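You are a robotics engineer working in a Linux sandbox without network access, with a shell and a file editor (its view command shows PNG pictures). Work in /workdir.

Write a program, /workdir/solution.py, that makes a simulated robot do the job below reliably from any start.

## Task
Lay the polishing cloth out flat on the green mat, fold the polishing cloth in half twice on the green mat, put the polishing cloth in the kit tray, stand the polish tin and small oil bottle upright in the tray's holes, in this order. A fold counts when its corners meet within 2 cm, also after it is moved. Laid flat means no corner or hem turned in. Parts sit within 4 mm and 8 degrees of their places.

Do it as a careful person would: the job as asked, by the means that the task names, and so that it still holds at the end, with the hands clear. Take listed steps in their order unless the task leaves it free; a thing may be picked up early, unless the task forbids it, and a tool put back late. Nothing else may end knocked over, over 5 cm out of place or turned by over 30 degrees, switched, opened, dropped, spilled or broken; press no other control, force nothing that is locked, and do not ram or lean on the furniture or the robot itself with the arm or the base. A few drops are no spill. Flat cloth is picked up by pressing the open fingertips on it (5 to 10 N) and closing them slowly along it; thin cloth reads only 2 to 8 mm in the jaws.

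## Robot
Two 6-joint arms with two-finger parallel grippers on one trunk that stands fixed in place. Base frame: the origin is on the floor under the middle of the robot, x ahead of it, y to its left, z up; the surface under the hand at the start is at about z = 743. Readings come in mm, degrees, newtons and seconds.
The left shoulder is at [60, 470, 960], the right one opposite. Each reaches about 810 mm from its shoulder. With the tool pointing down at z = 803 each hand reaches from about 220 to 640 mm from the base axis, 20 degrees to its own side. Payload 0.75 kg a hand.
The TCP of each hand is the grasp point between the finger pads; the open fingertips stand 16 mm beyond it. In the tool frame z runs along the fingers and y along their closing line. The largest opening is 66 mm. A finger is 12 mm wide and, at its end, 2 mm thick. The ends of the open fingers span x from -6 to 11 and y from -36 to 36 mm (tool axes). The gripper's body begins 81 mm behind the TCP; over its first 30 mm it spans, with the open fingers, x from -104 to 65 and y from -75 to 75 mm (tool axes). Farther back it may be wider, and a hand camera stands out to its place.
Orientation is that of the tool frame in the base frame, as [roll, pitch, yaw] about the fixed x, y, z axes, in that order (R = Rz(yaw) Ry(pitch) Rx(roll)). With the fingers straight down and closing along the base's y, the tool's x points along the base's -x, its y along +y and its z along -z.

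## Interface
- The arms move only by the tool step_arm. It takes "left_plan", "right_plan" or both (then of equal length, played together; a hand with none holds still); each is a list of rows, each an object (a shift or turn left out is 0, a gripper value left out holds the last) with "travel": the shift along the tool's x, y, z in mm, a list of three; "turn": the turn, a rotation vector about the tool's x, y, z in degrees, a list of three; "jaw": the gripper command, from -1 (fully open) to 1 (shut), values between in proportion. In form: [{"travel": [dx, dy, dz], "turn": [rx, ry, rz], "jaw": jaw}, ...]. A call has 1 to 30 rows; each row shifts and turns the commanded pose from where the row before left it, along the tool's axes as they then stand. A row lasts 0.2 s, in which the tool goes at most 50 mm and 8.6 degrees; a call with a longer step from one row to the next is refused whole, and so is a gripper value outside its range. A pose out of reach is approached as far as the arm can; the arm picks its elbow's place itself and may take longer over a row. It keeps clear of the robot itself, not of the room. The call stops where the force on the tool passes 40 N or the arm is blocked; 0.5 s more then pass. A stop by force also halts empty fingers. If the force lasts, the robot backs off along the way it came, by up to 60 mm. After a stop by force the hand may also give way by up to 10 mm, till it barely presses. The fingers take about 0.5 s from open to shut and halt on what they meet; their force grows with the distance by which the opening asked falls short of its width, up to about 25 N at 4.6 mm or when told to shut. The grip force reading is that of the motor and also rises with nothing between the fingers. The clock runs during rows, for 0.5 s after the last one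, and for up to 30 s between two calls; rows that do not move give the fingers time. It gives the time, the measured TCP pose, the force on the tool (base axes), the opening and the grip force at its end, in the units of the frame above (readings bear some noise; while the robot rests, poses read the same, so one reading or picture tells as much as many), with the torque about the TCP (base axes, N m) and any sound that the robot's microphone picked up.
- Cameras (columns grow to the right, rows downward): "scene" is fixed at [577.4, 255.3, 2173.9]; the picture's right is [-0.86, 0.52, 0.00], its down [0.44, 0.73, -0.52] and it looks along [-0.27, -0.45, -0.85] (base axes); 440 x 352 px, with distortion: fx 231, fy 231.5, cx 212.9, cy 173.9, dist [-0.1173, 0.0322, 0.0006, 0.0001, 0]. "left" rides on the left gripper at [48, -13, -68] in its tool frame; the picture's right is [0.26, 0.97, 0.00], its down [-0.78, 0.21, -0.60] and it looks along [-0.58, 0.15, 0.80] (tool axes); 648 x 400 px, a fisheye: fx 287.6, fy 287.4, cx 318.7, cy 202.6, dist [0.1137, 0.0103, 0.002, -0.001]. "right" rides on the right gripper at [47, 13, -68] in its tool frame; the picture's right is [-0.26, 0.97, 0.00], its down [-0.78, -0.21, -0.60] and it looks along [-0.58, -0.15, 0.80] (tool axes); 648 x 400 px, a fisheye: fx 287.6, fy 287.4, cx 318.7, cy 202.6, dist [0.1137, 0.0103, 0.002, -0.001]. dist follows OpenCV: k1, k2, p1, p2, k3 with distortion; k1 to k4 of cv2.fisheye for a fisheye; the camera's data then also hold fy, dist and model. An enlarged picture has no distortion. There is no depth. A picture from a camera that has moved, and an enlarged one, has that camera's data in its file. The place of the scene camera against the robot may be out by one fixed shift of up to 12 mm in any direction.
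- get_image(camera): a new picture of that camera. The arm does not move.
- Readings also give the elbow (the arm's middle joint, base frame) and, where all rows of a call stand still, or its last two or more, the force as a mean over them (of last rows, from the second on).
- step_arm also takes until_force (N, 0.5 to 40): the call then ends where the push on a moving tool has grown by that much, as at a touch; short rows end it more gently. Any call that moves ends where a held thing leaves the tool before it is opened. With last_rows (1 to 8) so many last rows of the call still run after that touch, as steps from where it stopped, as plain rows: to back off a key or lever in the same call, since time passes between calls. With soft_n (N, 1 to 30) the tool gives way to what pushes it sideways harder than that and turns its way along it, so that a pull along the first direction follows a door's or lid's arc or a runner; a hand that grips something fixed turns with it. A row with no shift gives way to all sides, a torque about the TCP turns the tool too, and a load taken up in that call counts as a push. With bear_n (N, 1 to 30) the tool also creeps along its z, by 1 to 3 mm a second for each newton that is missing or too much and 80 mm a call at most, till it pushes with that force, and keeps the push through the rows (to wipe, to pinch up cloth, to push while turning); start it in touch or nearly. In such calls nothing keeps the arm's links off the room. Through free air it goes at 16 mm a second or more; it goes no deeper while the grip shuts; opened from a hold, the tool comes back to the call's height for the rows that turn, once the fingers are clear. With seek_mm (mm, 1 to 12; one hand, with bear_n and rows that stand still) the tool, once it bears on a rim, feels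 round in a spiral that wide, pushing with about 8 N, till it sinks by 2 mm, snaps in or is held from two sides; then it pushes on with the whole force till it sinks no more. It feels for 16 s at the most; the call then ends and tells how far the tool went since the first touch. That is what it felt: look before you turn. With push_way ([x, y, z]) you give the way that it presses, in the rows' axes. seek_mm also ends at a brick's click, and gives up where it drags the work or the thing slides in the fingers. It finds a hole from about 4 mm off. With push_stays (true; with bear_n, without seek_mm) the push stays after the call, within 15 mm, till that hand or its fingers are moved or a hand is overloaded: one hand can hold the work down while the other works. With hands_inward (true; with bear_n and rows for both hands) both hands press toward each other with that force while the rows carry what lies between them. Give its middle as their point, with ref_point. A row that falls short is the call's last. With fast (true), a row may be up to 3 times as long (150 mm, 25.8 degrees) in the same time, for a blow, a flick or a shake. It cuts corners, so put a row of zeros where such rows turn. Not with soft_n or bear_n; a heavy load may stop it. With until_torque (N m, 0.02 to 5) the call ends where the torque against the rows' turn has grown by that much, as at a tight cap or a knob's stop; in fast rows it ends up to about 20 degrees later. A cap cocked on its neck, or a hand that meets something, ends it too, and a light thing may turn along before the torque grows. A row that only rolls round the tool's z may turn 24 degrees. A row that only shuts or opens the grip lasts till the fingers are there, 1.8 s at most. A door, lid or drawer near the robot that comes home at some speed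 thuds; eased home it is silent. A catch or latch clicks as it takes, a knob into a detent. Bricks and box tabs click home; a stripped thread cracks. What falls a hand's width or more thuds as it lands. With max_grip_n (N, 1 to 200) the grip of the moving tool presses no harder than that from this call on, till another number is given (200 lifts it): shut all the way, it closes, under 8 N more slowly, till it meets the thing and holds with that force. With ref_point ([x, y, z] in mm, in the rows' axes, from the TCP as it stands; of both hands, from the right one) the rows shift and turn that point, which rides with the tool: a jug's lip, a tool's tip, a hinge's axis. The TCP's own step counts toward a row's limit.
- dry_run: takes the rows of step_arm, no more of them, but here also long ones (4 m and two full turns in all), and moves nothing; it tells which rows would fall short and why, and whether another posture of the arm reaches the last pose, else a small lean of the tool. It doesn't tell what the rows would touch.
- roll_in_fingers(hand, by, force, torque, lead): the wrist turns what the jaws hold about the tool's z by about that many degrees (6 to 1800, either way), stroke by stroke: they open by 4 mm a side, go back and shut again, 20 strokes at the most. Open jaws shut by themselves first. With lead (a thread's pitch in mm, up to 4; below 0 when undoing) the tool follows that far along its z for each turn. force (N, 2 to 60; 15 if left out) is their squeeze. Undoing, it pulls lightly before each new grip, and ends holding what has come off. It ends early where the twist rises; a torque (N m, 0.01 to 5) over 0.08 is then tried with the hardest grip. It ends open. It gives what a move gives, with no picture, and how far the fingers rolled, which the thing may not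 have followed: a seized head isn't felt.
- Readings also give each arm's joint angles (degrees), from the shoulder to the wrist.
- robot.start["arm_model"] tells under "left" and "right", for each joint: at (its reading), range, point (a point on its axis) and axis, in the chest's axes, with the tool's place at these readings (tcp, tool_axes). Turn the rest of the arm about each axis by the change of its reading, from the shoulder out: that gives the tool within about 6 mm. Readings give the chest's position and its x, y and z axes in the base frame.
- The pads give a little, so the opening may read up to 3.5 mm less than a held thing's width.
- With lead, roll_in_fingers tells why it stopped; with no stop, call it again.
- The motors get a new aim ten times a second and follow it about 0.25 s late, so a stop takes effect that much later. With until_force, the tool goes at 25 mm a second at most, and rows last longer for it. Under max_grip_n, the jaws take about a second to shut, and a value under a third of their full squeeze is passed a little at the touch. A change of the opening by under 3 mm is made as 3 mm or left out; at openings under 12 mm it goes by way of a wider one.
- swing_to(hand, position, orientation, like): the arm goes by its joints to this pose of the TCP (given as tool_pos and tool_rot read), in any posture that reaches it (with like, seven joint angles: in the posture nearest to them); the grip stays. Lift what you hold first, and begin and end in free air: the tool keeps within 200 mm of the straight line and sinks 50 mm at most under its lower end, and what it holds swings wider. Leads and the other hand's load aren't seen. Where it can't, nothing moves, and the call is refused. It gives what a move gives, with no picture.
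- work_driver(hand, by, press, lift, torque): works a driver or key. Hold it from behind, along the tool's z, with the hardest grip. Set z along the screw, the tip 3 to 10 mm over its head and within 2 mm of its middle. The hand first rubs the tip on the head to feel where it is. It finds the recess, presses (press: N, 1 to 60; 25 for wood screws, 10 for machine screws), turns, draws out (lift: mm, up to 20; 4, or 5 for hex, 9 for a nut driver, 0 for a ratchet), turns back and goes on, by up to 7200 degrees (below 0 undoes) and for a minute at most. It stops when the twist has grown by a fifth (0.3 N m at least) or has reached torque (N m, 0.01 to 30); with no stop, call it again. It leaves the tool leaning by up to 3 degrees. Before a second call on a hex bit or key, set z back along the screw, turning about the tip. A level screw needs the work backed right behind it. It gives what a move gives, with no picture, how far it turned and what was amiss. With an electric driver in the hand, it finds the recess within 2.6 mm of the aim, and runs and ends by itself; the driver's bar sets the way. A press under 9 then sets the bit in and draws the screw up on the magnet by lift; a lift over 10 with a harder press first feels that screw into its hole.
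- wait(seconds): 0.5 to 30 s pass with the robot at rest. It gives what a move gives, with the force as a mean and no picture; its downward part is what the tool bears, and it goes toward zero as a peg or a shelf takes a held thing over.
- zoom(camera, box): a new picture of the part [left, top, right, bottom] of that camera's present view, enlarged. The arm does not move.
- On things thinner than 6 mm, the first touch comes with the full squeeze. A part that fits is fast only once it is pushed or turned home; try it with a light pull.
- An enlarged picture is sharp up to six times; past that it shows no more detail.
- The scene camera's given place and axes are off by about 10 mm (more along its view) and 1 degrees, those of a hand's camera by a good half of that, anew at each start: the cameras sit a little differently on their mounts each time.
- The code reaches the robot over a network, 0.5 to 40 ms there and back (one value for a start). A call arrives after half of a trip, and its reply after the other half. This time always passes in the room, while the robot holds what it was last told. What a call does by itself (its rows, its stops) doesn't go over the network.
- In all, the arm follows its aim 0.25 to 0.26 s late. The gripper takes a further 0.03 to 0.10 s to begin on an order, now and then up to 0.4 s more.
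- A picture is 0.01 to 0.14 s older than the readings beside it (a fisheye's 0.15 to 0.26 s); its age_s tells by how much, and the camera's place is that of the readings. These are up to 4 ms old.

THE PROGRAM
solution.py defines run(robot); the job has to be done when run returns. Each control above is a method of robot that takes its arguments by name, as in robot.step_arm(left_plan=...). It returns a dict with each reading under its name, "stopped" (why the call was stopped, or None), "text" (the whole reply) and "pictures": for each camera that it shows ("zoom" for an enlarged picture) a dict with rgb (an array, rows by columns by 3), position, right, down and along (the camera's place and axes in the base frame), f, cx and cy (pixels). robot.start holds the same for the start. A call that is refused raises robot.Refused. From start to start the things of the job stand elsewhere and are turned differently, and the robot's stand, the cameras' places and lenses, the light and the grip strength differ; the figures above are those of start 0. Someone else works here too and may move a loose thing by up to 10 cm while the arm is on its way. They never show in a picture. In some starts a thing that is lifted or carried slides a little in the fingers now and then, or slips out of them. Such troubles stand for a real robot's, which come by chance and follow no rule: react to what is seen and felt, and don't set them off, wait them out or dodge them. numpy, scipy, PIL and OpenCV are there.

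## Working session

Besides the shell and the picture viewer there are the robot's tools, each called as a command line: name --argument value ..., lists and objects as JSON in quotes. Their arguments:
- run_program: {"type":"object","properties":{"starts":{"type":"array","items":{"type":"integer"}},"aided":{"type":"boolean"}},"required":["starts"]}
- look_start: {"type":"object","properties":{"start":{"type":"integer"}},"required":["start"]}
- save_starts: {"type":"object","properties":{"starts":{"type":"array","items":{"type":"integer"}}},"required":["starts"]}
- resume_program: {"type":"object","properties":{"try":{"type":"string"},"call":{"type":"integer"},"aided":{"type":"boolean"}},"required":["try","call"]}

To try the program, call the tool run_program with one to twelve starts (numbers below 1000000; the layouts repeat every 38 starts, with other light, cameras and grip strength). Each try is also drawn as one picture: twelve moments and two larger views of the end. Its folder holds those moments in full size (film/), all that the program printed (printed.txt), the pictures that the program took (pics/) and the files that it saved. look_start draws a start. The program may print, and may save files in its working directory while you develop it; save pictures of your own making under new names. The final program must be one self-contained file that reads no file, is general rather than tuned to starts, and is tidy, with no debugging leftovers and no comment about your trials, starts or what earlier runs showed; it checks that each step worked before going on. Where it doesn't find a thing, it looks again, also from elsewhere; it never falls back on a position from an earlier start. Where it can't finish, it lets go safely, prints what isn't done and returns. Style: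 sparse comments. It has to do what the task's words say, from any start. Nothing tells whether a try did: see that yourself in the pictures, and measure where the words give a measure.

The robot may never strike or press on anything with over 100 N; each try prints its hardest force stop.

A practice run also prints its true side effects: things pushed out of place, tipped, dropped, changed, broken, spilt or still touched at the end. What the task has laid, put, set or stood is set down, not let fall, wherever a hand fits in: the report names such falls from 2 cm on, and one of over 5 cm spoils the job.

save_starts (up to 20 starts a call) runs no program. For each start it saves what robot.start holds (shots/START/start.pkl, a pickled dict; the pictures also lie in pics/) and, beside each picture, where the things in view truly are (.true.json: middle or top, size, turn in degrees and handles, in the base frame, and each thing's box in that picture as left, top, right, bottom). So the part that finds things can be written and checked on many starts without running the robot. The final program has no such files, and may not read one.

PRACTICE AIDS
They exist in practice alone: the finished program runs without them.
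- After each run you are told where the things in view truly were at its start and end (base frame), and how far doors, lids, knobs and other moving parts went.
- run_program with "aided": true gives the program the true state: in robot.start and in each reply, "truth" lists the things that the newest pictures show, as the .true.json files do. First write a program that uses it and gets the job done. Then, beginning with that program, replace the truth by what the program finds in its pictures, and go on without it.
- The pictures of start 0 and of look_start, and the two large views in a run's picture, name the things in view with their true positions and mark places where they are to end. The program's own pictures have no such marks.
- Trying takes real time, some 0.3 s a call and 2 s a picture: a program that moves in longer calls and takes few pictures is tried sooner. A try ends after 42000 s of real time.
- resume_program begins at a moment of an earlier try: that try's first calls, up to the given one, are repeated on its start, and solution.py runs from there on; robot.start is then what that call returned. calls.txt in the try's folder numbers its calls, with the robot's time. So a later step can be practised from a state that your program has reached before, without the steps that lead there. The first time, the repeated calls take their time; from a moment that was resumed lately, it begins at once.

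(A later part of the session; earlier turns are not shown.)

View /workdir/pics/a.png

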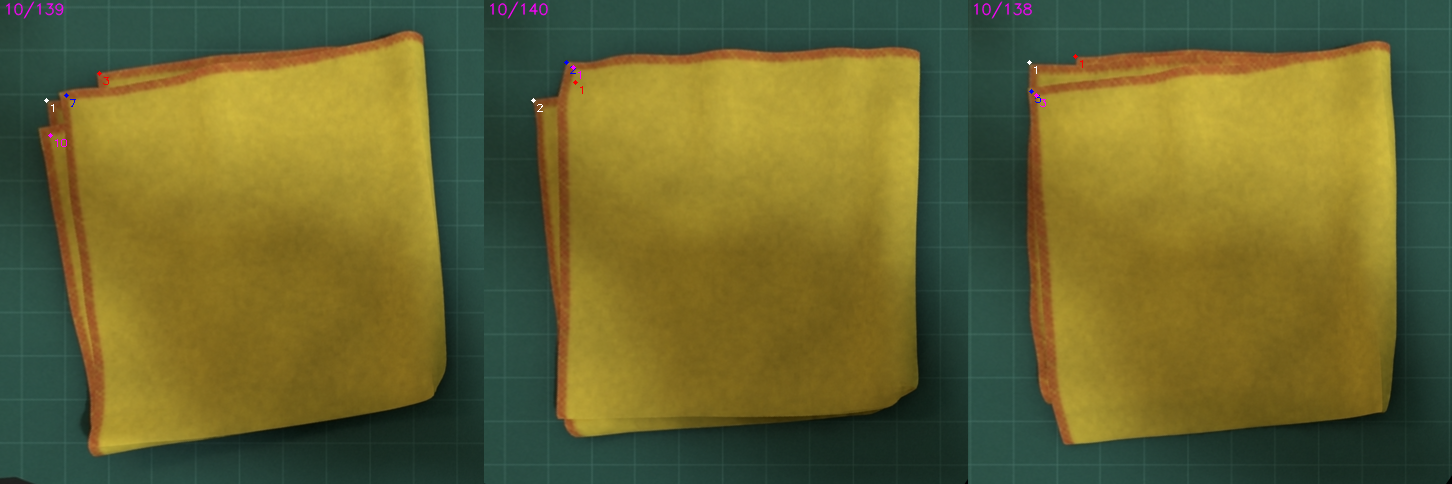

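```bash
cd /workdir; ls; wc -l src/*; cat build.sh exp.sh
```

```text
__pycache__
build.sh
dev
exp.sh
mont.py
old
pics
runs
shots
solution.py
src
start0
summ.py
  151 src/a_geometry.py
  185 src/b_arm.py
  172 src/c_view.py
  351 src/d_rig.py
  190 src/e_clothsight.py
  340 src/f_cloth.py
  107 src/g_kitsight.py
  178 src/h_kit.py
 1674 total
#!/bin/bash
# joins the parts into dev/full.py
cd /workdir
python3 - <<'P'
import glob
open('dev/full.py','w').write('\n\n'.join(open(f).read() for f in sorted(glob.glob('src/*.py'))))
P
python3 -m py_compile dev/full.py
#!/bin/bash
# exp.sh file: solution.py = parts + hooks + experiment
cd /workdir; ./build.sh && cat dev/full.py dev/hook.py $1 > solution.py && python3 -m py_compile solution.py
```

```bash
cd /workdir; cat src/a_geometry.py src/b_arm.py
```

```text
"""Spread, fold and pack a polishing cloth, then stand the tin and the bottle in the tray.

Places are given in the mat's frame: origin in the middle of its top, x away from the
robot, y to the robot's left, z up, in mm. Hand poses are those of the fingertips.
"""
import contextlib
import copy
import itertools

import cv2
import numpy as np
from scipy import ndimage
from scipy.interpolate import BPoly
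from scipy.optimize import least_squares
from scipy.spatial import cKDTree
from scipy.spatial.transform import Rotation

HANDS = ("left", "right")
SIDE = {"left": 1, "right": -1}
OTHER = {"left": "right", "right": "left"}
UP = np.array([0.0, 0.0, 1.0])

TIP = 16.0
FULL_GAP = 66.0
MAT_HEIGHT = 743.0
MAT_HALF = np.array([228.0, 238.0])
GRID_PITCH = 20.0
GRID_ORIGIN = np.array([10.0, 0.0])
CLOTH = 326.0


class Failure(Exception):
    """A step that could not be done."""


# ---------------------------------------------------------------- geometry

def unit(v):
    v = np.asarray(v, float)
    return v / (np.linalg.norm(v, axis=-1, keepdims=True) + 1e-12)


def norm(v):
    return np.linalg.norm(v, axis=-1)


def perp(v):
    return np.stack([-v[..., 1], v[..., 0]], -1)


def heading(degrees):
    a = np.radians(degrees)
    return np.stack([np.cos(a), np.sin(a)], -1)


def bearing(v):
    return np.degrees(np.arctan2(v[..., 1], v[..., 0]))


def wrap(degrees):
    return (degrees + 180.0) % 360.0 - 180.0


def at(xy, z):
    return np.array([xy[0], xy[1], z], float)


def ring_of(centre, radius, z=0.0):
    return np.c_[centre[:2] + radius * heading(np.arange(0, 360, 30)), np.full(12, z)]


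def box_of(centre, half):
    return np.array([at(centre[:2] + np.multiply(half, k), 0) for k in itertools.product((-1, 0, 1), repeat=2)])


def hull_of(points, margin):
    """Twelve points round the given ones, so far outside them."""
    ways = heading(np.arange(15, 360, 30))
    return np.c_[points[np.argmax(points[:, :2] @ ways.T, 0), :2] + margin * ways, np.zeros(12)]


def turn_about(axis, degrees):
    """Rotation matrices about a coordinate axis, for any shape of angles."""
    a = np.radians(degrees)
    i, j = (axis + 1) % 3, (axis + 2) % 3
    R = np.zeros(np.shape(a) + (3, 3))
    R[..., axis, axis] = 1
    R[..., i, i] = R[..., j, j] = np.cos(a)
    R[..., j, i] = np.sin(a)
    R[..., i, j] = -np.sin(a)
    return R


def rot_y(degrees):
    return turn_about(1, degrees)


def rot_z(degrees):
    return turn_about(2, degrees)


def rot_vec(degrees):
    return Rotation.from_rotvec(degrees, degrees=True).as_matrix()


def vec_rot(R):
    return Rotation.from_matrix(R).as_rotvec(degrees=True)


def frame(p, R=np.eye(3)):
    T = np.zeros(np.shape(R)[:-2] + (4, 4))
    T[..., :3, :3], T[..., :3, 3], T[..., 3, 3] = R, p, 1
    return T


def shifted(T, by):
    return frame(T[..., :3, 3] + by, T[..., :3, :3])


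def apply(T, points):
    return np.asarray(points, float) @ T[:3, :3].T + T[:3, 3]


def between(A, B, t):
    R = A[:3, :3] @ rot_vec(t * vec_rot(A[:3, :3].T @ B[:3, :3]))
    return frame(A[:3, 3] + t * (B[:3, 3] - A[:3, 3]), R)


def along(way, marks):
    """Poses at fractional indices into a list of poses."""
    return np.array([between(way[int(m)], way[int(m) + 1], m % 1) for m in marks - 1e-9])


def leg_lengths(ways, step, turn):
    """How many steps of this size and turn each leg of the hands' ways takes."""
    return np.max([[max(norm(B[:3, 3] - A[:3, 3]) / step, norm(vec_rot(A[:3, :3].T @ B[:3, :3])) / turn, 1e-3)
                    for A, B in zip(way, way[1:])] for way in ways.values()], 0)


def hand_pose(p, yaw, tilt=0.0):
    """Fingertips at p, level with each other, pointing down and by tilt toward yaw."""
    return frame(p, rot_z(yaw) @ rot_y(180.0 - np.asarray(tilt, float)))


def climb(score, start, scales, steps):
    """Searches ever finer grids for the values that score best; returns them and their score."""
    grid = np.array(list(itertools.product(*[np.arange(-2, 3) * s if s else [0] for s in scales])))
    for step in steps:
        scores = score(start + step * grid, step)
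        start = start + step * grid[np.argmax(scores - 1e-4 * norm(grid))]
    return start, scores.max()
# ---------------------------------------------------------------- arms

class Arm:
    """Kinematics of one arm, as read and as calibrated against the mat."""

    # joint offsets, camera mount shift and turn, sag of shoulder and elbow
    PRIOR = np.array([1.2, 1, 1, 3, 2, 3, 6, 6, 10, 0.5, 0.5, 0.5, 0.3, 0.3])
    # balls (x, y, z from the fingertips, radius) that cover the hand; the first two are the fingers
    BALLS = np.array([[0, 16, -24, 22], [0, -16, -24, 22], [0, 25, -68, 34], [0, -25, -68, 34],
                      [0, 42, -116, 42], [0, -42, -116, 42], [0, 0, -166, 48], [0, 0, -216, 48],
                      [-76, 0, -108, 40], [40, 0, -98, 28]], float)
    RADII = np.r_[BALLS[:, 3], [55] * 4]
    # how far each joint stays off its command: degrees, degrees per burden, degrees per N m
    FRICTION = np.array([0.3, 0.0, 0.25, 0.15, 0.13, 0.33])
    DRAG = np.array([0.0, 0.55, 0.27, 0.0, 0.0, 0.0])
    SAG = np.array([0.0, 0.95, 0.6, 0.0, 0.0, 0.0])
    SOFTNESS = np.array([0.3, 0.28, 0.24, 0.6, 0.24, 0.0])

    def __init__(self, hand, start):
        model = start["arm_model"][hand]
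        points = np.array(model["point"])
        upper = points[3] - points[1]
        self.hand = hand
        self.spin = np.sign(model["axis"][0][2])
        self.shoulder = points[1] + np.round(start["chest position"])
        self.links = norm(upper), norm(points[5] - points[3]), norm(model["tcp"] - points[5]) + TIP
        self.crook = np.degrees(np.arccos(upper[2] / norm(upper))) - model["at"][1]
        self.stops = np.delete(model["range"], 2, 0).T
        self.low = np.maximum(self.stops[0] + 4, [-120, -30, 32, -100, 14, -168])
        self.high = np.minimum(self.stops[1] - 2, [120, 70, 165, 100, 124, 168])
        self.base = np.eye(4)
        self.errors = np.zeros(len(self.PRIOR))
        self.read(start)
        self.mount = np.linalg.inv(self.chain(self.joints)) @ camera_frame(start["pictures"][hand])
        self.command = self.joints - 0.7 * self.SAG * self.burden(self.joints)
        self.goal = self.joints.copy()
        self.lead = np.zeros(6)
        self.bias = np.zeros(6)

    def read(self, reply):
        key = self.hand + "_"
        if key + "tool_pos" not in reply:
            return
        R = Rotation.from_euler("xyz", reply[key + "tool_rot"], degrees=True).as_matrix()
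        self.joints = self.unchain(frame(reply[key + "tool_pos"] + TIP * R[:, 2], R))
        self.force = np.array(reply.get(key + "mean force", reply[key + "wrist_force"]))
        self.posture = list(reply[key + "joint angles"])
        self.gap = reply[key + "finger_gap"]

    def chain(self, q):
        """Fingertip pose in the base frame for joint angles q."""
        q = np.moveaxis(q, -1, 0)
        swivel = rot_z(self.spin * q[0])
        upper = swivel @ rot_y(q[1] + self.crook)
        fore = swivel @ rot_y(q[1] + q[2])
        tool = fore @ rot_z(self.spin * q[3]) @ rot_y(q[4]) @ rot_z(self.spin * q[5])
        tip = sum(R[..., 2] * length for R, length in zip((upper, fore, tool), self.links))
        return frame(self.shoulder + tip, tool)

    def tool(self, q):
        return self.chain(q) @ frame(-TIP * UP)

    def unchain(self, T):
        """Joint angles for fingertip poses in the base frame; out of reach the arm is straight."""
        a, b, c = self.links
        wrist = T[..., :3, 3] - c * T[..., :3, 2] - self.shoulder
        bend = np.arccos(np.clip((norm(wrist) ** 2 - a * a - b * b) / (2 * a * b), -1, 1))
        lean = np.arctan2(norm(wrist[..., :2]), wrist[..., 2])
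        lean = lean - np.arctan2(b * np.sin(bend), a + b * np.cos(bend))
        swivel, lean, bend = bearing(wrist), np.degrees(lean), np.degrees(bend)
        M = np.swapaxes(rot_z(swivel) @ rot_y(lean + bend), -1, -2) @ T[..., :3, :3]
        pitch = np.degrees(np.arccos(np.clip(M[..., 2, 2], -1, 1)))
        roll = np.degrees(np.arctan2(M[..., 2, 1], -M[..., 2, 0]))
        return np.stack([self.spin * swivel, lean - self.crook, bend + self.crook,
                         self.spin * bearing(M[..., 2]), pitch, self.spin * roll], -1)

    def burden(self, q):
        """How heavily the arm's weight bears on each joint."""
        load = np.zeros(q.shape)
        load[..., 2] = np.sin(np.radians(q[..., 1] + q[..., 2]))
        load[..., 1] = np.sin(np.radians(q[..., 1] + self.crook)) + 0.7 * load[..., 2]
        return load

    def offsets(self, q):
        return self.errors[:6] + np.r_[0, self.errors[12:], 0, 0, 0] * (self.burden(q) - [0, 1.4, 0.9, 0, 0, 0])

    def aim(self, q, press):
        """The command that takes the joints on to q, and there presses down with so many newtons."""
        self.lead = self.lead + np.minimum(np.abs(q - self.goal) / 0.4, 1) * (np.sign(q - self.goal) - self.lead)
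        self.goal = q
        burden = self.burden(q)
        levers = np.degrees(self.chain(q) - self.chain(q + np.eye(6)))[:, 2, 3] / 1000
        friction = self.lead * (self.FRICTION + self.DRAG * np.abs(burden))
        command = q + self.bias + friction - self.SAG * burden + self.SOFTNESS * levers * press
        return np.clip(command, self.stops[0] + 0.4, self.stops[1] - 0.4)

    def place(self, q):
        """True fingertip pose in the mat's frame for the readings q."""
        return self.base @ self.chain(q + self.offsets(q))

    def solve(self, T):
        q = self.unchain(np.linalg.inv(self.base) @ T)
        return q - self.offsets(q)

    def margin(self, T, roll=True):
        """Degrees by which poses keep off joint limits and singular postures."""
        q = self.solve(T)
        return np.minimum(q - self.low, self.high - q)[..., :5 + roll].min(-1)

    def within_limits(self, way):
        """The poses of a way that begins here, with each joint held back at its limit."""
        q = np.degrees(np.unwrap(np.radians(np.vstack([self.goal, self.solve(way)])), axis=0))
        return self.place(np.clip(q[1:], self.low - 1, self.high + 1))

    def balls(self, q):
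        """Centres of the balls that cover hand and forearm."""
        T = self.place(q)
        hand = self.BALLS[:, :3] @ np.swapaxes(T[..., :3, :3], -1, -2) + T[..., None, :3, 3]
        forearm = (rot_z(self.spin * q[..., 0]) @ rot_y(q[..., 1] + q[..., 2]))[..., None, :, 2]
        return np.concatenate([hand, hand[..., 7:8, :] - forearm * np.arange(60, 250, 60)[:, None]], -2)

    @property
    def home(self):
        p = at(self.root + [290, -SIDE[self.hand] * 90], 250)
        return hand_pose(p, self.outward(p))

    @property
    def eye(self):
        return self.mount @ frame(self.errors[6:9], rot_vec(self.errors[9:12]))

    @property
    def pose(self):
        return self.place(self.joints)

    @property
    def target(self):
        return self.place(self.goal)

    @property
    def root(self):
        return apply(self.base, self.shoulder)[:2]

    def outward(self, p):
        return bearing(np.asarray(p)[..., :2] - self.root)


class Calibration:
    """Fits the robot's stand, joint offsets and camera mounts to views of the mat."""

    STAND = np.array([-450.0, -30.0, -MAT_HEIGHT, 0.0])
    STAND_PRIOR = np.array([300.0, 300.0, 1.0, 1.0])
    FLOOR = np.diag(np.square([0.6] * 3 + [0.15] * 3))

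    def __init__(self, arms):
        self.arms = arms
        self.shots = {hand: [] for hand in HANDS}
        self.state = np.zeros(4 + 2 * len(Arm.PRIOR))
        self.assign(self.state)

    def assign(self, state):
        stand = self.STAND + self.STAND_PRIOR * state[:4]
        for hand, errors in zip(HANDS, state[4:].reshape(2, -1)):
            self.arms[hand].base = frame(stand[:3], rot_z(stand[3]))
            self.arms[hand].errors = Arm.PRIOR * errors

    def add(self, hand, camera, covariance):
        weight = np.linalg.cholesky(np.linalg.inv(covariance + self.FLOOR)).T
        self.shots[hand].append((self.arms[hand].joints, camera, weight))

    def fit(self):
        shots = {hand: [np.array(column) for column in zip(*rows)]
                 for hand, rows in self.shots.items() if rows}

        def residuals(state):
            self.assign(state)
            out = [state]
            for hand, (joints, cameras, weights) in shots.items():
                model = self.arms[hand].place(joints) @ self.arms[hand].eye
                turn = vec_rot(model[:, :3, :3] @ np.swapaxes(cameras[:, :3, :3], 1, 2))
                miss = np.einsum("nij,nj->ni", weights, np.c_[(model - cameras)[:, :3, 3], turn])
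                out.append((miss / (1 + (norm(miss)[:, None] / 6) ** 2) ** 0.25).ravel())
            return np.concatenate(out)

        self.state = least_squares(residuals, self.state, method="lm", ftol=1e-3).x
        self.assign(self.state)
```

```bash
cd /workdir; cat src/f_cloth.py
```

```text
# ---------------------------------------------------------------- handling the cloth

def bar_poses(rows, grips):
    """Poses of hands that hold the ends of a line; rows: x, y, z, bearing, length, pitch."""
    rows = np.reshape(rows, (-1, 6))
    turns = rot_z(rows[:, 3]) @ turn_about(0, rows[:, 5])
    return {hand: frame(rows[:, :3] + SIDE[hand] * rows[:, 4:5] / 2 * turns[:, :, 0], turns @ grips[hand])
            for hand in HANDS}


class ClothWork:
    """Looks at the cloth, spreads it, folds it and packs it."""

    TRIES = 16
    PINCH_GAP = 24.0
    PRESS = 7.0
    HOLD = 0.0
    # how far a pinch's middle lies inside the hem, and how far from a corner or a crease
    HEM_DEPTH = 4.5
    EAR = 28.0
    CREASE_DEPTH = 10.0
    CREASE_GAP = 31.0
    STACK_ROLL = 4.0
    # the way of a crease that is laid down: distance from its place, height, pitch
    DESCENT = [(205, 170, 0), (150, 125, 0), (45, 30, -35), (0, 11, -35)]

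    def __init__(self, rig):
        self.rig = rig
        self.arms = rig.arms
        self.extent = box_of((0, 0), MAT_HALF - 40)

    def survey(self):
        """The cloth as both hands see it."""
        rig = self.rig
        for spare in (2, 1, 0):
            poses = {hand: arm.home for hand, arm in self.arms.items()}
            for hand in ("right", "left", "right"):
                pose = rig.lookout(hand, self.extent, partner=poses[OTHER[hand]])
                poses[hand] = poses[hand] if pose is None else pose
            rig.swing(poses, dict.fromkeys(HANDS, FULL_GAP))
            views = {hand: rig.look(hand) for hand in HANDS}
            centre = self.extent.mean(0)
            sheets = {hand: ClothMap(view, centre) for hand, view in views.items()}
            if min(sheet.area for sheet in sheets.values()) < 3000:
                self.extent = box_of(centre / 2, MAT_HALF + 60)
                continue
            aimed, self.extent = self.extent, hull_of(Patch(list(sheets.values())).ring, 15)
            missed = max(rig.hidden(hand, poses[hand][None], self.extent, self.arms[OTHER[hand]].goal) for hand in HANDS)
            if missed == 0 or norm(hull_of(aimed, 0) - self.extent).mean() < 25 or not spare:
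                return Patch([ClothMap(rig.zoom(hand, views[hand], hull_of(sheet.points(), 25)), centre)
                              for hand, sheet in sheets.items()])
        raise Failure("the polishing cloth was not found")

    def pinch_options(self, hand, point, inward, turn=0.0, upright=1.0, skew=30, roll=1.5):
        """The poses for a pinch at a point with the jaws closing along inward, and their costs.

        The wrist is to have room for a turn afterwards. The roll lowers the outer finger."""
        arm, yaw = self.arms[hand], bearing(inward) - 90
        flips, skews, tilts = (a.ravel() for a in np.meshgrid([0, 180], np.arange(-skew, skew + 1, 10), np.arange(-42, 43, 6)))
        yaws = yaw + flips + skews
        points = point + 4 * np.sign(tilts)[:, None] * heading(yaws)
        poses = frame(np.c_[points, 1 + 6 * np.abs(np.sin(np.radians(tilts)))],
                      rot_vec(at(roll * heading(yaw), 0)) @ rot_z(yaws) @ rot_y(180 - tilts))
        twists = wrap(yaws - arm.outward(point)) + np.c_[[0, turn + arm.outward(point) + SIDE[hand] * 55]]
        costs = upright * (tilts / 45) ** 2 + (skews / 35) ** 2 + ((twists / 160) ** 8).sum(0)
        ok = self.rig.clear_above(hand, poses) & (arm.solve(poses)[:, 1] < arm.high[1] - 1.5)
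        return poses[ok], costs[ok]

    def pair_option(self, aims):
        """The cost and the poses of the best pinch by both hands."""
        poses, costs = zip(*(self.pinch_options(hand, *aims[hand]) for hand in HANDS))
        left, right = (self.arms[hand].solve(T) for hand, T in zip(HANDS, poses))
        total = np.where(self.rig.apart({"left": left[:, None], "right": right}) > 14, np.add.outer(*costs), np.inf)
        if not np.isfinite(total).any():
            return np.inf, None
        return total.min(), {hand: T[i] for hand, T, i in zip(HANDS, poses, np.unravel_index(total.argmin(), total.shape))}

    def pinch(self, poses, edges, ways, stacked=(), gap=PINCH_GAP):
        """Presses the open fingertips on hems and closes them; tells whether all hands hold some cloth.

        Each hand has a point of its edge and the way inward, or a corner and also the way along the hem.
        Those in stacked are to take two layers. A hand that fails tries again with a deeper bite."""
        rig, empty = self.rig, dict(poses)

        def above(height):
            return {hand: shifted(T, height * UP) for hand, T in empty.items()}

        rig.withdraw([hand for hand in HANDS if hand not in poses])
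        rig.swing(above(65), dict.fromkeys(poses, gap))
        for deeper, roll in ((0, 0), (1, 3), (3, -3), (5, 1)):
            gap += deeper
            for hand, pose in empty.items():
                edge, inward = self.find_edge(hand, edges[hand], ways[hand]), ways[hand][0]
                empty[hand] = frame(pose[:3, 3] + at(edge - edges[hand] + deeper / 2 * inward, 0),
                                    rot_vec(at(-roll * perp(inward), 0)) @ pose[:3, :3])
                edges[hand] = edge
            rig.move(above(16), 70, dict.fromkeys(empty, gap), rest=1, close=True)
            rig.trim(empty)
            rig.move(above(0), 30, close=True)
            self.scoop(empty, ways, gap)
            empty = {hand: T for hand, T in empty.items() if self.arms[hand].gap < 0.9
                     or hand in stacked and not self.lifts_stack(hand, edges[hand], ways[hand])}
            if not empty:
                break
            rig.move({hand: shifted(self.arms[hand].target, -12 * UP) for hand in empty}, 50, close=True)
            rig.jaws(empty, [14, gap])
            rig.move({hand: [above(12)[hand], above(55)[hand]] for hand in empty}, 80, close=True)
        return not empty and self.holding(poses)

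    def scoop(self, poses, ways, gap):
        """Closes the jaws on the mat with the inner fingers all but standing still, and lifts the hands a little."""
        rig, share = self.rig, np.arange(1, 13) / 12
        strides = {hand: at(0.4 * gap * T[:2, 1] * np.round(T[:2, 1] @ ways[hand][0]), 0) for hand, T in poses.items()}
        joints = {hand: self.arms[hand].solve(np.array([shifted(T, k * strides[hand]) for k in share])) for hand, T in poses.items()}
        rig.jaws(poses, [gap] * 2, [self.PRESS / 2, self.PRESS])
        rig.follow(joints, dict.fromkeys(poses, gap + (self.HOLD - gap) * share[1::2].repeat(2)), self.PRESS)
        rig.jaws(poses, [self.HOLD] * 3, [self.PRESS, self.PRESS, 0])
        rig.move({hand: shifted(T, strides[hand] + 20 * UP) for hand, T in poses.items()}, 60, close=True)

    def find_edge(self, hand, guess, ways):
        """The hem or corner below a hand, where its own camera shows it; else the guess."""
        sheet = ClothMap(self.rig.look(hand), guess)
        corner = sheet.corner(guess, ways, 20) if len(ways) == 2 else None
        guess = guess if corner is None else corner
        return guess + (sheet.border(guess + 24 * sum(ways[1:]), ways[0], 20) or 0) * ways[0]

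    def lifts_stack(self, hand, corner, ways):
        """Draws the pinched corner back a little to see that no layer has stayed behind."""
        pose = self.arms[hand].target
        self.rig.move({hand: shifted(pose, at(12 * ways[0], 8))}, 60, close=True)
        sheet = ClothMap(self.rig.look(hand, learn=False), corner)
        self.rig.move({hand: pose}, 60, close=True)
        return sheet.sample(sheet.cloth, corner + np.mgrid[4:13:2, 10:26:2].reshape(2, -1).T @ [ways[0], unit(pose[:2, 0])]).mean() < 0.15

    def holding(self, hands=HANDS):
        return all(0.3 < self.arms[hand].gap < 15 for hand in hands)

    def carry(self, ways, speed, ease=True):
        """Takes the hands along their ideal ways; tells whether they still hold the cloth."""
        return not self.rig.move(self.rig.steer(ways), speed, ease=ease) and self.holding(ways)

    def attempt(self, step, *arguments):
        """Runs a step and leaves the hands free, whatever comes of it; tells whether it worked."""
        try:
            return step(*arguments)
        except Failure as failure:
            print("Trying again:", failure)
            return False
        finally:
            self.let_down()

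    def let_down(self):
        """Draws what the hands still hold out on the mat, and frees them."""
        holders = [hand for hand in HANDS if self.holding([hand])]
        shut = [hand for hand in HANDS if hand not in holders and self.arms[hand].gap < 15]
        if shut:
            self.rig.jaws(shut, [self.PINCH_GAP])
        if holders:
            self.rig.withdraw([hand for hand in HANDS if hand not in holders])
            middle = np.mean([self.arms[hand].target[:3, 3] for hand in holders], 0)
            end = self.place + [-120, 170 * np.mean([SIDE[hand] for hand in holders])]
            shift = at((end - middle[:2]) * min(middle[2] / 250, 1), 15 - middle[2])
            with contextlib.suppress(Failure):
                self.carry({hand: shifted(self.arms[hand].target, shift) for hand in holders}, 120)
            self.release(holders, -np.eye(2)[0] * (middle[2] > 50))
        if holders or shut:
            self.extent = box_of((0, 0), MAT_HALF - 40)

    def release(self, hands, onward):
        """Opens the jaws, keeping the lower fingertip at its height, and draws them off the cloth."""
        rig = self.rig
        poses = {hand: self.arms[hand].target for hand in hands}
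        gaps = np.array([14, 20, 26, 26, 26])
        rig.follow({hand: self.arms[hand].solve(np.array([shifted(T, at(onward * gap / 5, 1 + gap / 2 * abs(T[2, 1]))) for gap in gaps]))
                    for hand, T in poses.items()}, dict.fromkeys(hands, gaps))
        rig.move(rig.steer({hand: [shifted(self.arms[hand].target, at(26 * onward, z)) for z in (3, 60)] for hand in hands}), 70, close=True)

    @property
    def place(self):
        """Where the open cloth's middle belongs."""
        free = MAT_HALF - CLOTH / 2
        return np.clip(self.rig.front + [25, 25], 24 - free, free - 15)

    @property
    def bar(self):
        """The line between the hands, as a row for bar_poses."""
        left, right = (self.arms[hand].target[:3, 3] for hand in HANDS)
        return np.r_[(left + right) / 2, 90 + wrap(bearing(left - right) - 90), norm(left - right), 0]

    def hem_pinch(self, views, shunned):
        """The pinch of the best stretch of hem at both ends, how the hands sit on it, and its length."""
        choices = []
        for spots in views:
            first, last, length, worth = spots.runs()
            fresh = np.prod([1 - 0.6 * (norm(spots.points - p) < 15) for p in [(1e3, 1e3), *shunned]], 0)
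            ease = {hand: fresh * np.interp(norm(spots.points - arm.root), [590, 660, 715], [1, 0.85, 0])
                    for hand, arm in self.arms.items()}
            for sense, ends in ((1, (first, last)), (-1, (last, first))):
                turns = wrap(90 - bearing(spots.points[ends[0]] - spots.points[ends[1]]))
                score = worth * ease["left"][ends[0]] * ease["right"][ends[1]] * np.interp(np.abs(turns), [0, 95, 120], [1, 0.85, 0])
                for _ in range(5):
                    k = np.argmax(score)
                    holds = {hand: spots.hold(i[k], sense * SIDE[hand]) for hand, i in zip(HANDS, ends)}
                    choices.append((score[k], sense, holds, length[k]))
                    score = score * (np.abs(first - first[k]) + np.abs(last - last[k]) > 8)
        for score, sense, holds, length in sorted(choices, key=lambda choice: -choice[0]):
            edges, ways = ({hand: hold[k] for hand, hold in holds.items()} for k in (0, 1))
            yaws = {hand: bearing(sense * perp(ways[hand][0])) for hand in HANDS}
            cost, poses = self.pair_option({
                hand: (edges[hand] + [self.HEM_DEPTH, self.EAR][:len(ways[hand])] @ ways[hand], ways[hand][0], wrap(90 - yaw))
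                for hand, yaw in yaws.items()})
            if cost < 2.5 and score > 0.02:
                return poses, edges, ways, {hand: rot_z(-yaws[hand]) @ T[:3, :3] for hand, T in poses.items()}, length
        return None

    def lay_out(self, poses, edges, ways, grips, length):
        """Hangs the cloth by a hem, draws that taut, and lays the cloth down toward the robot."""
        if not self.pinch(poses, edges, ways):
            return False
        end = self.place - [CLOTH / 2 - 16, 0]
        first, span = self.bar, max(min(length, 270) - 20, self.bar[4] - 10)
        aside = max(abs(end[1] - arm.root[1]) for arm in self.arms.values()) - span / 2
        reach = np.sqrt(np.interp(span, [120, 250], [720, 755]) ** 2 - aside ** 2)
        start = np.array([min(end[0] + 410, self.arms["left"].root[0] + reach), end[1]])
        top = np.r_[start, CLOTH + 35, 90, span, 0]
        share = np.linspace(0, 1, 9)[1:, None] ** [1.8, 1, 0.7, 1, 1, 1]
        if not self.carry(bar_poses(first + share * (top - first), grips), 150):
            return False
        taut = span
        while span < taut + 10 and span < 400:
            span += 22
            if not self.carry(bar_poses([*top[:4], span, 0], grips), 60, False):
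                return False
            taut = norm((self.arms["left"].pose - self.arms["right"].pose)[:3, 3])
        hang = np.hypot(CLOTH, CLOTH - min(taut + 20, CLOTH)) + max(taut - CLOTH, 0) / 2
        way = [(start[0] - 5, min(hang + 5, top[2]), 0), (start[0] - 100, hang - 45, 0), (end[0] + 55, 32, -35), (end[0], 11, -35)]
        if not self.carry(bar_poses([(x, end[1], z, 90, taut + 2, pitch) for x, z, pitch in way], grips), 110):
            return False
        self.release(HANDS, np.array([-1.0, 0.0]))
        self.extent = box_of(self.place, [CLOTH / 2 + 15] * 2)
        return True

    def corner_pinch(self, views, shunned):
        """The best pinch by one hand, at a corner if there is one."""
        choices = []
        for spots, (hand, arm) in itertools.product(views, self.arms.items()):
            score = (0.02 + spots.grade) * (0.3 + ndimage.maximum_filter1d(spots.corner, 11, mode="wrap"))
            score *= np.prod([1 - 0.6 * (norm(spots.points - p) < 15) for p in [(1e3, 1e3), *shunned]], 0)
            score *= np.interp(norm(spots.points - arm.root), [400, 590, 700], [1, 0.9, 0])
            for i in np.argsort(-score)[:12:4]:
                poses, costs = self.pinch_options(hand, spots.points[i] + self.HEM_DEPTH * spots.inward[i], spots.inward[i])
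                if len(poses):
                    choices.append((score[i], hand, poses[np.argmin(costs)], spots.points[i], spots.inward[[i]]))
        if not choices:
            raise Failure("the polishing cloth is out of reach")
        return max(choices, key=lambda choice: choice[0])[1:]

    def trail(self, hand, pose, edge, ways, gap=PINCH_GAP):
        """Hangs the cloth from one hand and draws it out along the mat, to bring other hems to light."""
        if self.pinch({hand: pose}, {hand: edge}, {hand: ways}, gap=gap):
            arm = self.arms[hand]
            points = [at(edge, 250), at(arm.root + 700 * unit(self.place + [40, 0] - arm.root), 440),
                      at(self.place + [-90, SIDE[hand] * 150], 75)]
            self.carry({hand: [hand_pose(p, arm.outward(p)) for p in points]}, 150)

    def unpack(self, point, tray):
        """Takes the cloth out of the tray again, by a pinch near this point."""
        inside = np.clip((apply(np.linalg.inv(tray), at(point, 0)) - WELL)[:2], 45 - WELL_HALF, WELL_HALF - 45)
        point = apply(tray, WELL + at(inside, TRAY_FLOOR + 1))
        hand = self.rig.nearer(point)
        yaw = self.arms[hand].outward(point)
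        with self.rig.touching("tray"):
            self.trail(hand, hand_pose(point, yaw), point[:2], heading([yaw + 90]), 44)

    def spread(self):
        """Works the cloth till it lies flat on the mat."""
        shunned, areas = [], []
        for attempt in range(self.TRIES):
            patch = self.survey()
            if patch.unevenness < 1 + 0.03 * attempt and (np.abs(patch.ring) < MAT_HALF + 3).all():
                return patch
            views = [Spots(*patch.sheets), Spots(*patch.sheets[::-1])]
            areas.append(patch.area / CLOTH ** 2)
            stuck = len(areas) > 2 and max(areas[-2:]) < min(areas[-3] + 0.04, 0.75)
            plan = None if stuck else self.hem_pinch(views, shunned)
            if plan is None:
                plan = self.corner_pinch(views, shunned)
                self.attempt(self.trail, *plan)
                areas, shunned = [], [*shunned, plan[2]]
            elif self.attempt(self.lay_out, *plan):
                shunned = []
            else:
                areas, shunned = [], shunned + [T[:2, 3] for T in plan[0].values()]
        raise Failure("the polishing cloth could not be laid flat")

    def fold(self, patch, axis):
        """Lifts the cloth by the ends of the crease, so that the halves hang side by side, and lays them down."""
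        side = np.argmax(patch.inward[:, axis])
        edges, ways = ({hand: values[side - 2 + SIDE[hand]] for hand in HANDS} for values in (patch.middles, patch.inward[:, None]))
        _, poses = self.pair_option({hand: (edges[hand] + self.CREASE_DEPTH * ways[hand][0], patch.inward[side], 0, 1, 0, 0)
                                     for hand in HANDS})
        if not poses or not self.pinch(poses, edges, ways, gap=self.CREASE_GAP):
            return False
        first, ahead = self.bar, np.eye(2)[axis]
        grips = {hand: rot_z(-first[3]) @ T[:3, :3] for hand, T in poses.items()}
        end = self.crease_place(axis)
        rows = [(*first[:2], 120, *first[3:])]
        rows += [(*end + short * ahead, z, 90 + 90 * axis, first[4] + 1, pitch) for short, z, pitch in self.DESCENT]
        if not self.carry(bar_poses(rows, grips), 90):
            return False
        self.release(HANDS, -ahead)
        self.extent = box_of(end + (CLOTH / 4 - 14) * ahead, [CLOTH / 4 + 25, CLOTH / (2 + 2 * axis) + 25])
        return True

    def crease_place(self, axis):
        """Where the middle of the first or the second crease belongs."""
        x = max(self.rig.front[0] - 90, 40 - MAT_HALF[0])
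        return np.array([x + CLOTH / 4 - 14, self.rig.front[1] - 30] if axis else [x + 10, self.rig.front[1] - 60])

    def pack(self, patch, tray):
        """Draws the folded cloth by the middle of its last fold over the tray's rim into the well."""
        rig, well = self.rig, apply(tray, WELL)[:2]
        hand = rig.nearer(well)
        side = np.argmin(patch.inward @ (well - patch.centre))
        edge, inward = patch.middles[side], patch.inward[side]
        poses, costs = self.pinch_options(hand, edge + 4 * inward, inward, 0, 8, 0)
        if not len(poses) or not self.pinch({hand: poses[np.argmin(costs)]}, {hand: edge}, {hand: inward[None]}, gap=36):
            return False
        grip = rot_z(-bearing(-inward)) @ self.arms[hand].target[:3, :3]
        across = tray[:2, 1] * np.sign(tray[:2, 1] @ -inward)
        bends = np.array([patch.centre, patch.centre - 25 * inward, well - 220 * across, well - 120 * across, well])
        track = BPoly(bends[:, None], [0, 1])
        share = np.linspace(0, 1, 12)[1:]
        ahead = unit(track(share, 1))
        points = track(share) + (norm(edge - patch.centre) - 14) * ahead
        heights = np.interp((points - well) @ across, [-190, -135, -40, 45], [35, TRAY_TOP + 33, TRAY_TOP + 28, TRAY_FLOOR + 16])
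        with rig.touching("tray"):
            laid = self.carry({hand: frame(np.c_[points, heights], rot_z(bearing(ahead)) @ grip)}, 70)
            self.release([hand], 0.4 * across)
        return laid
```

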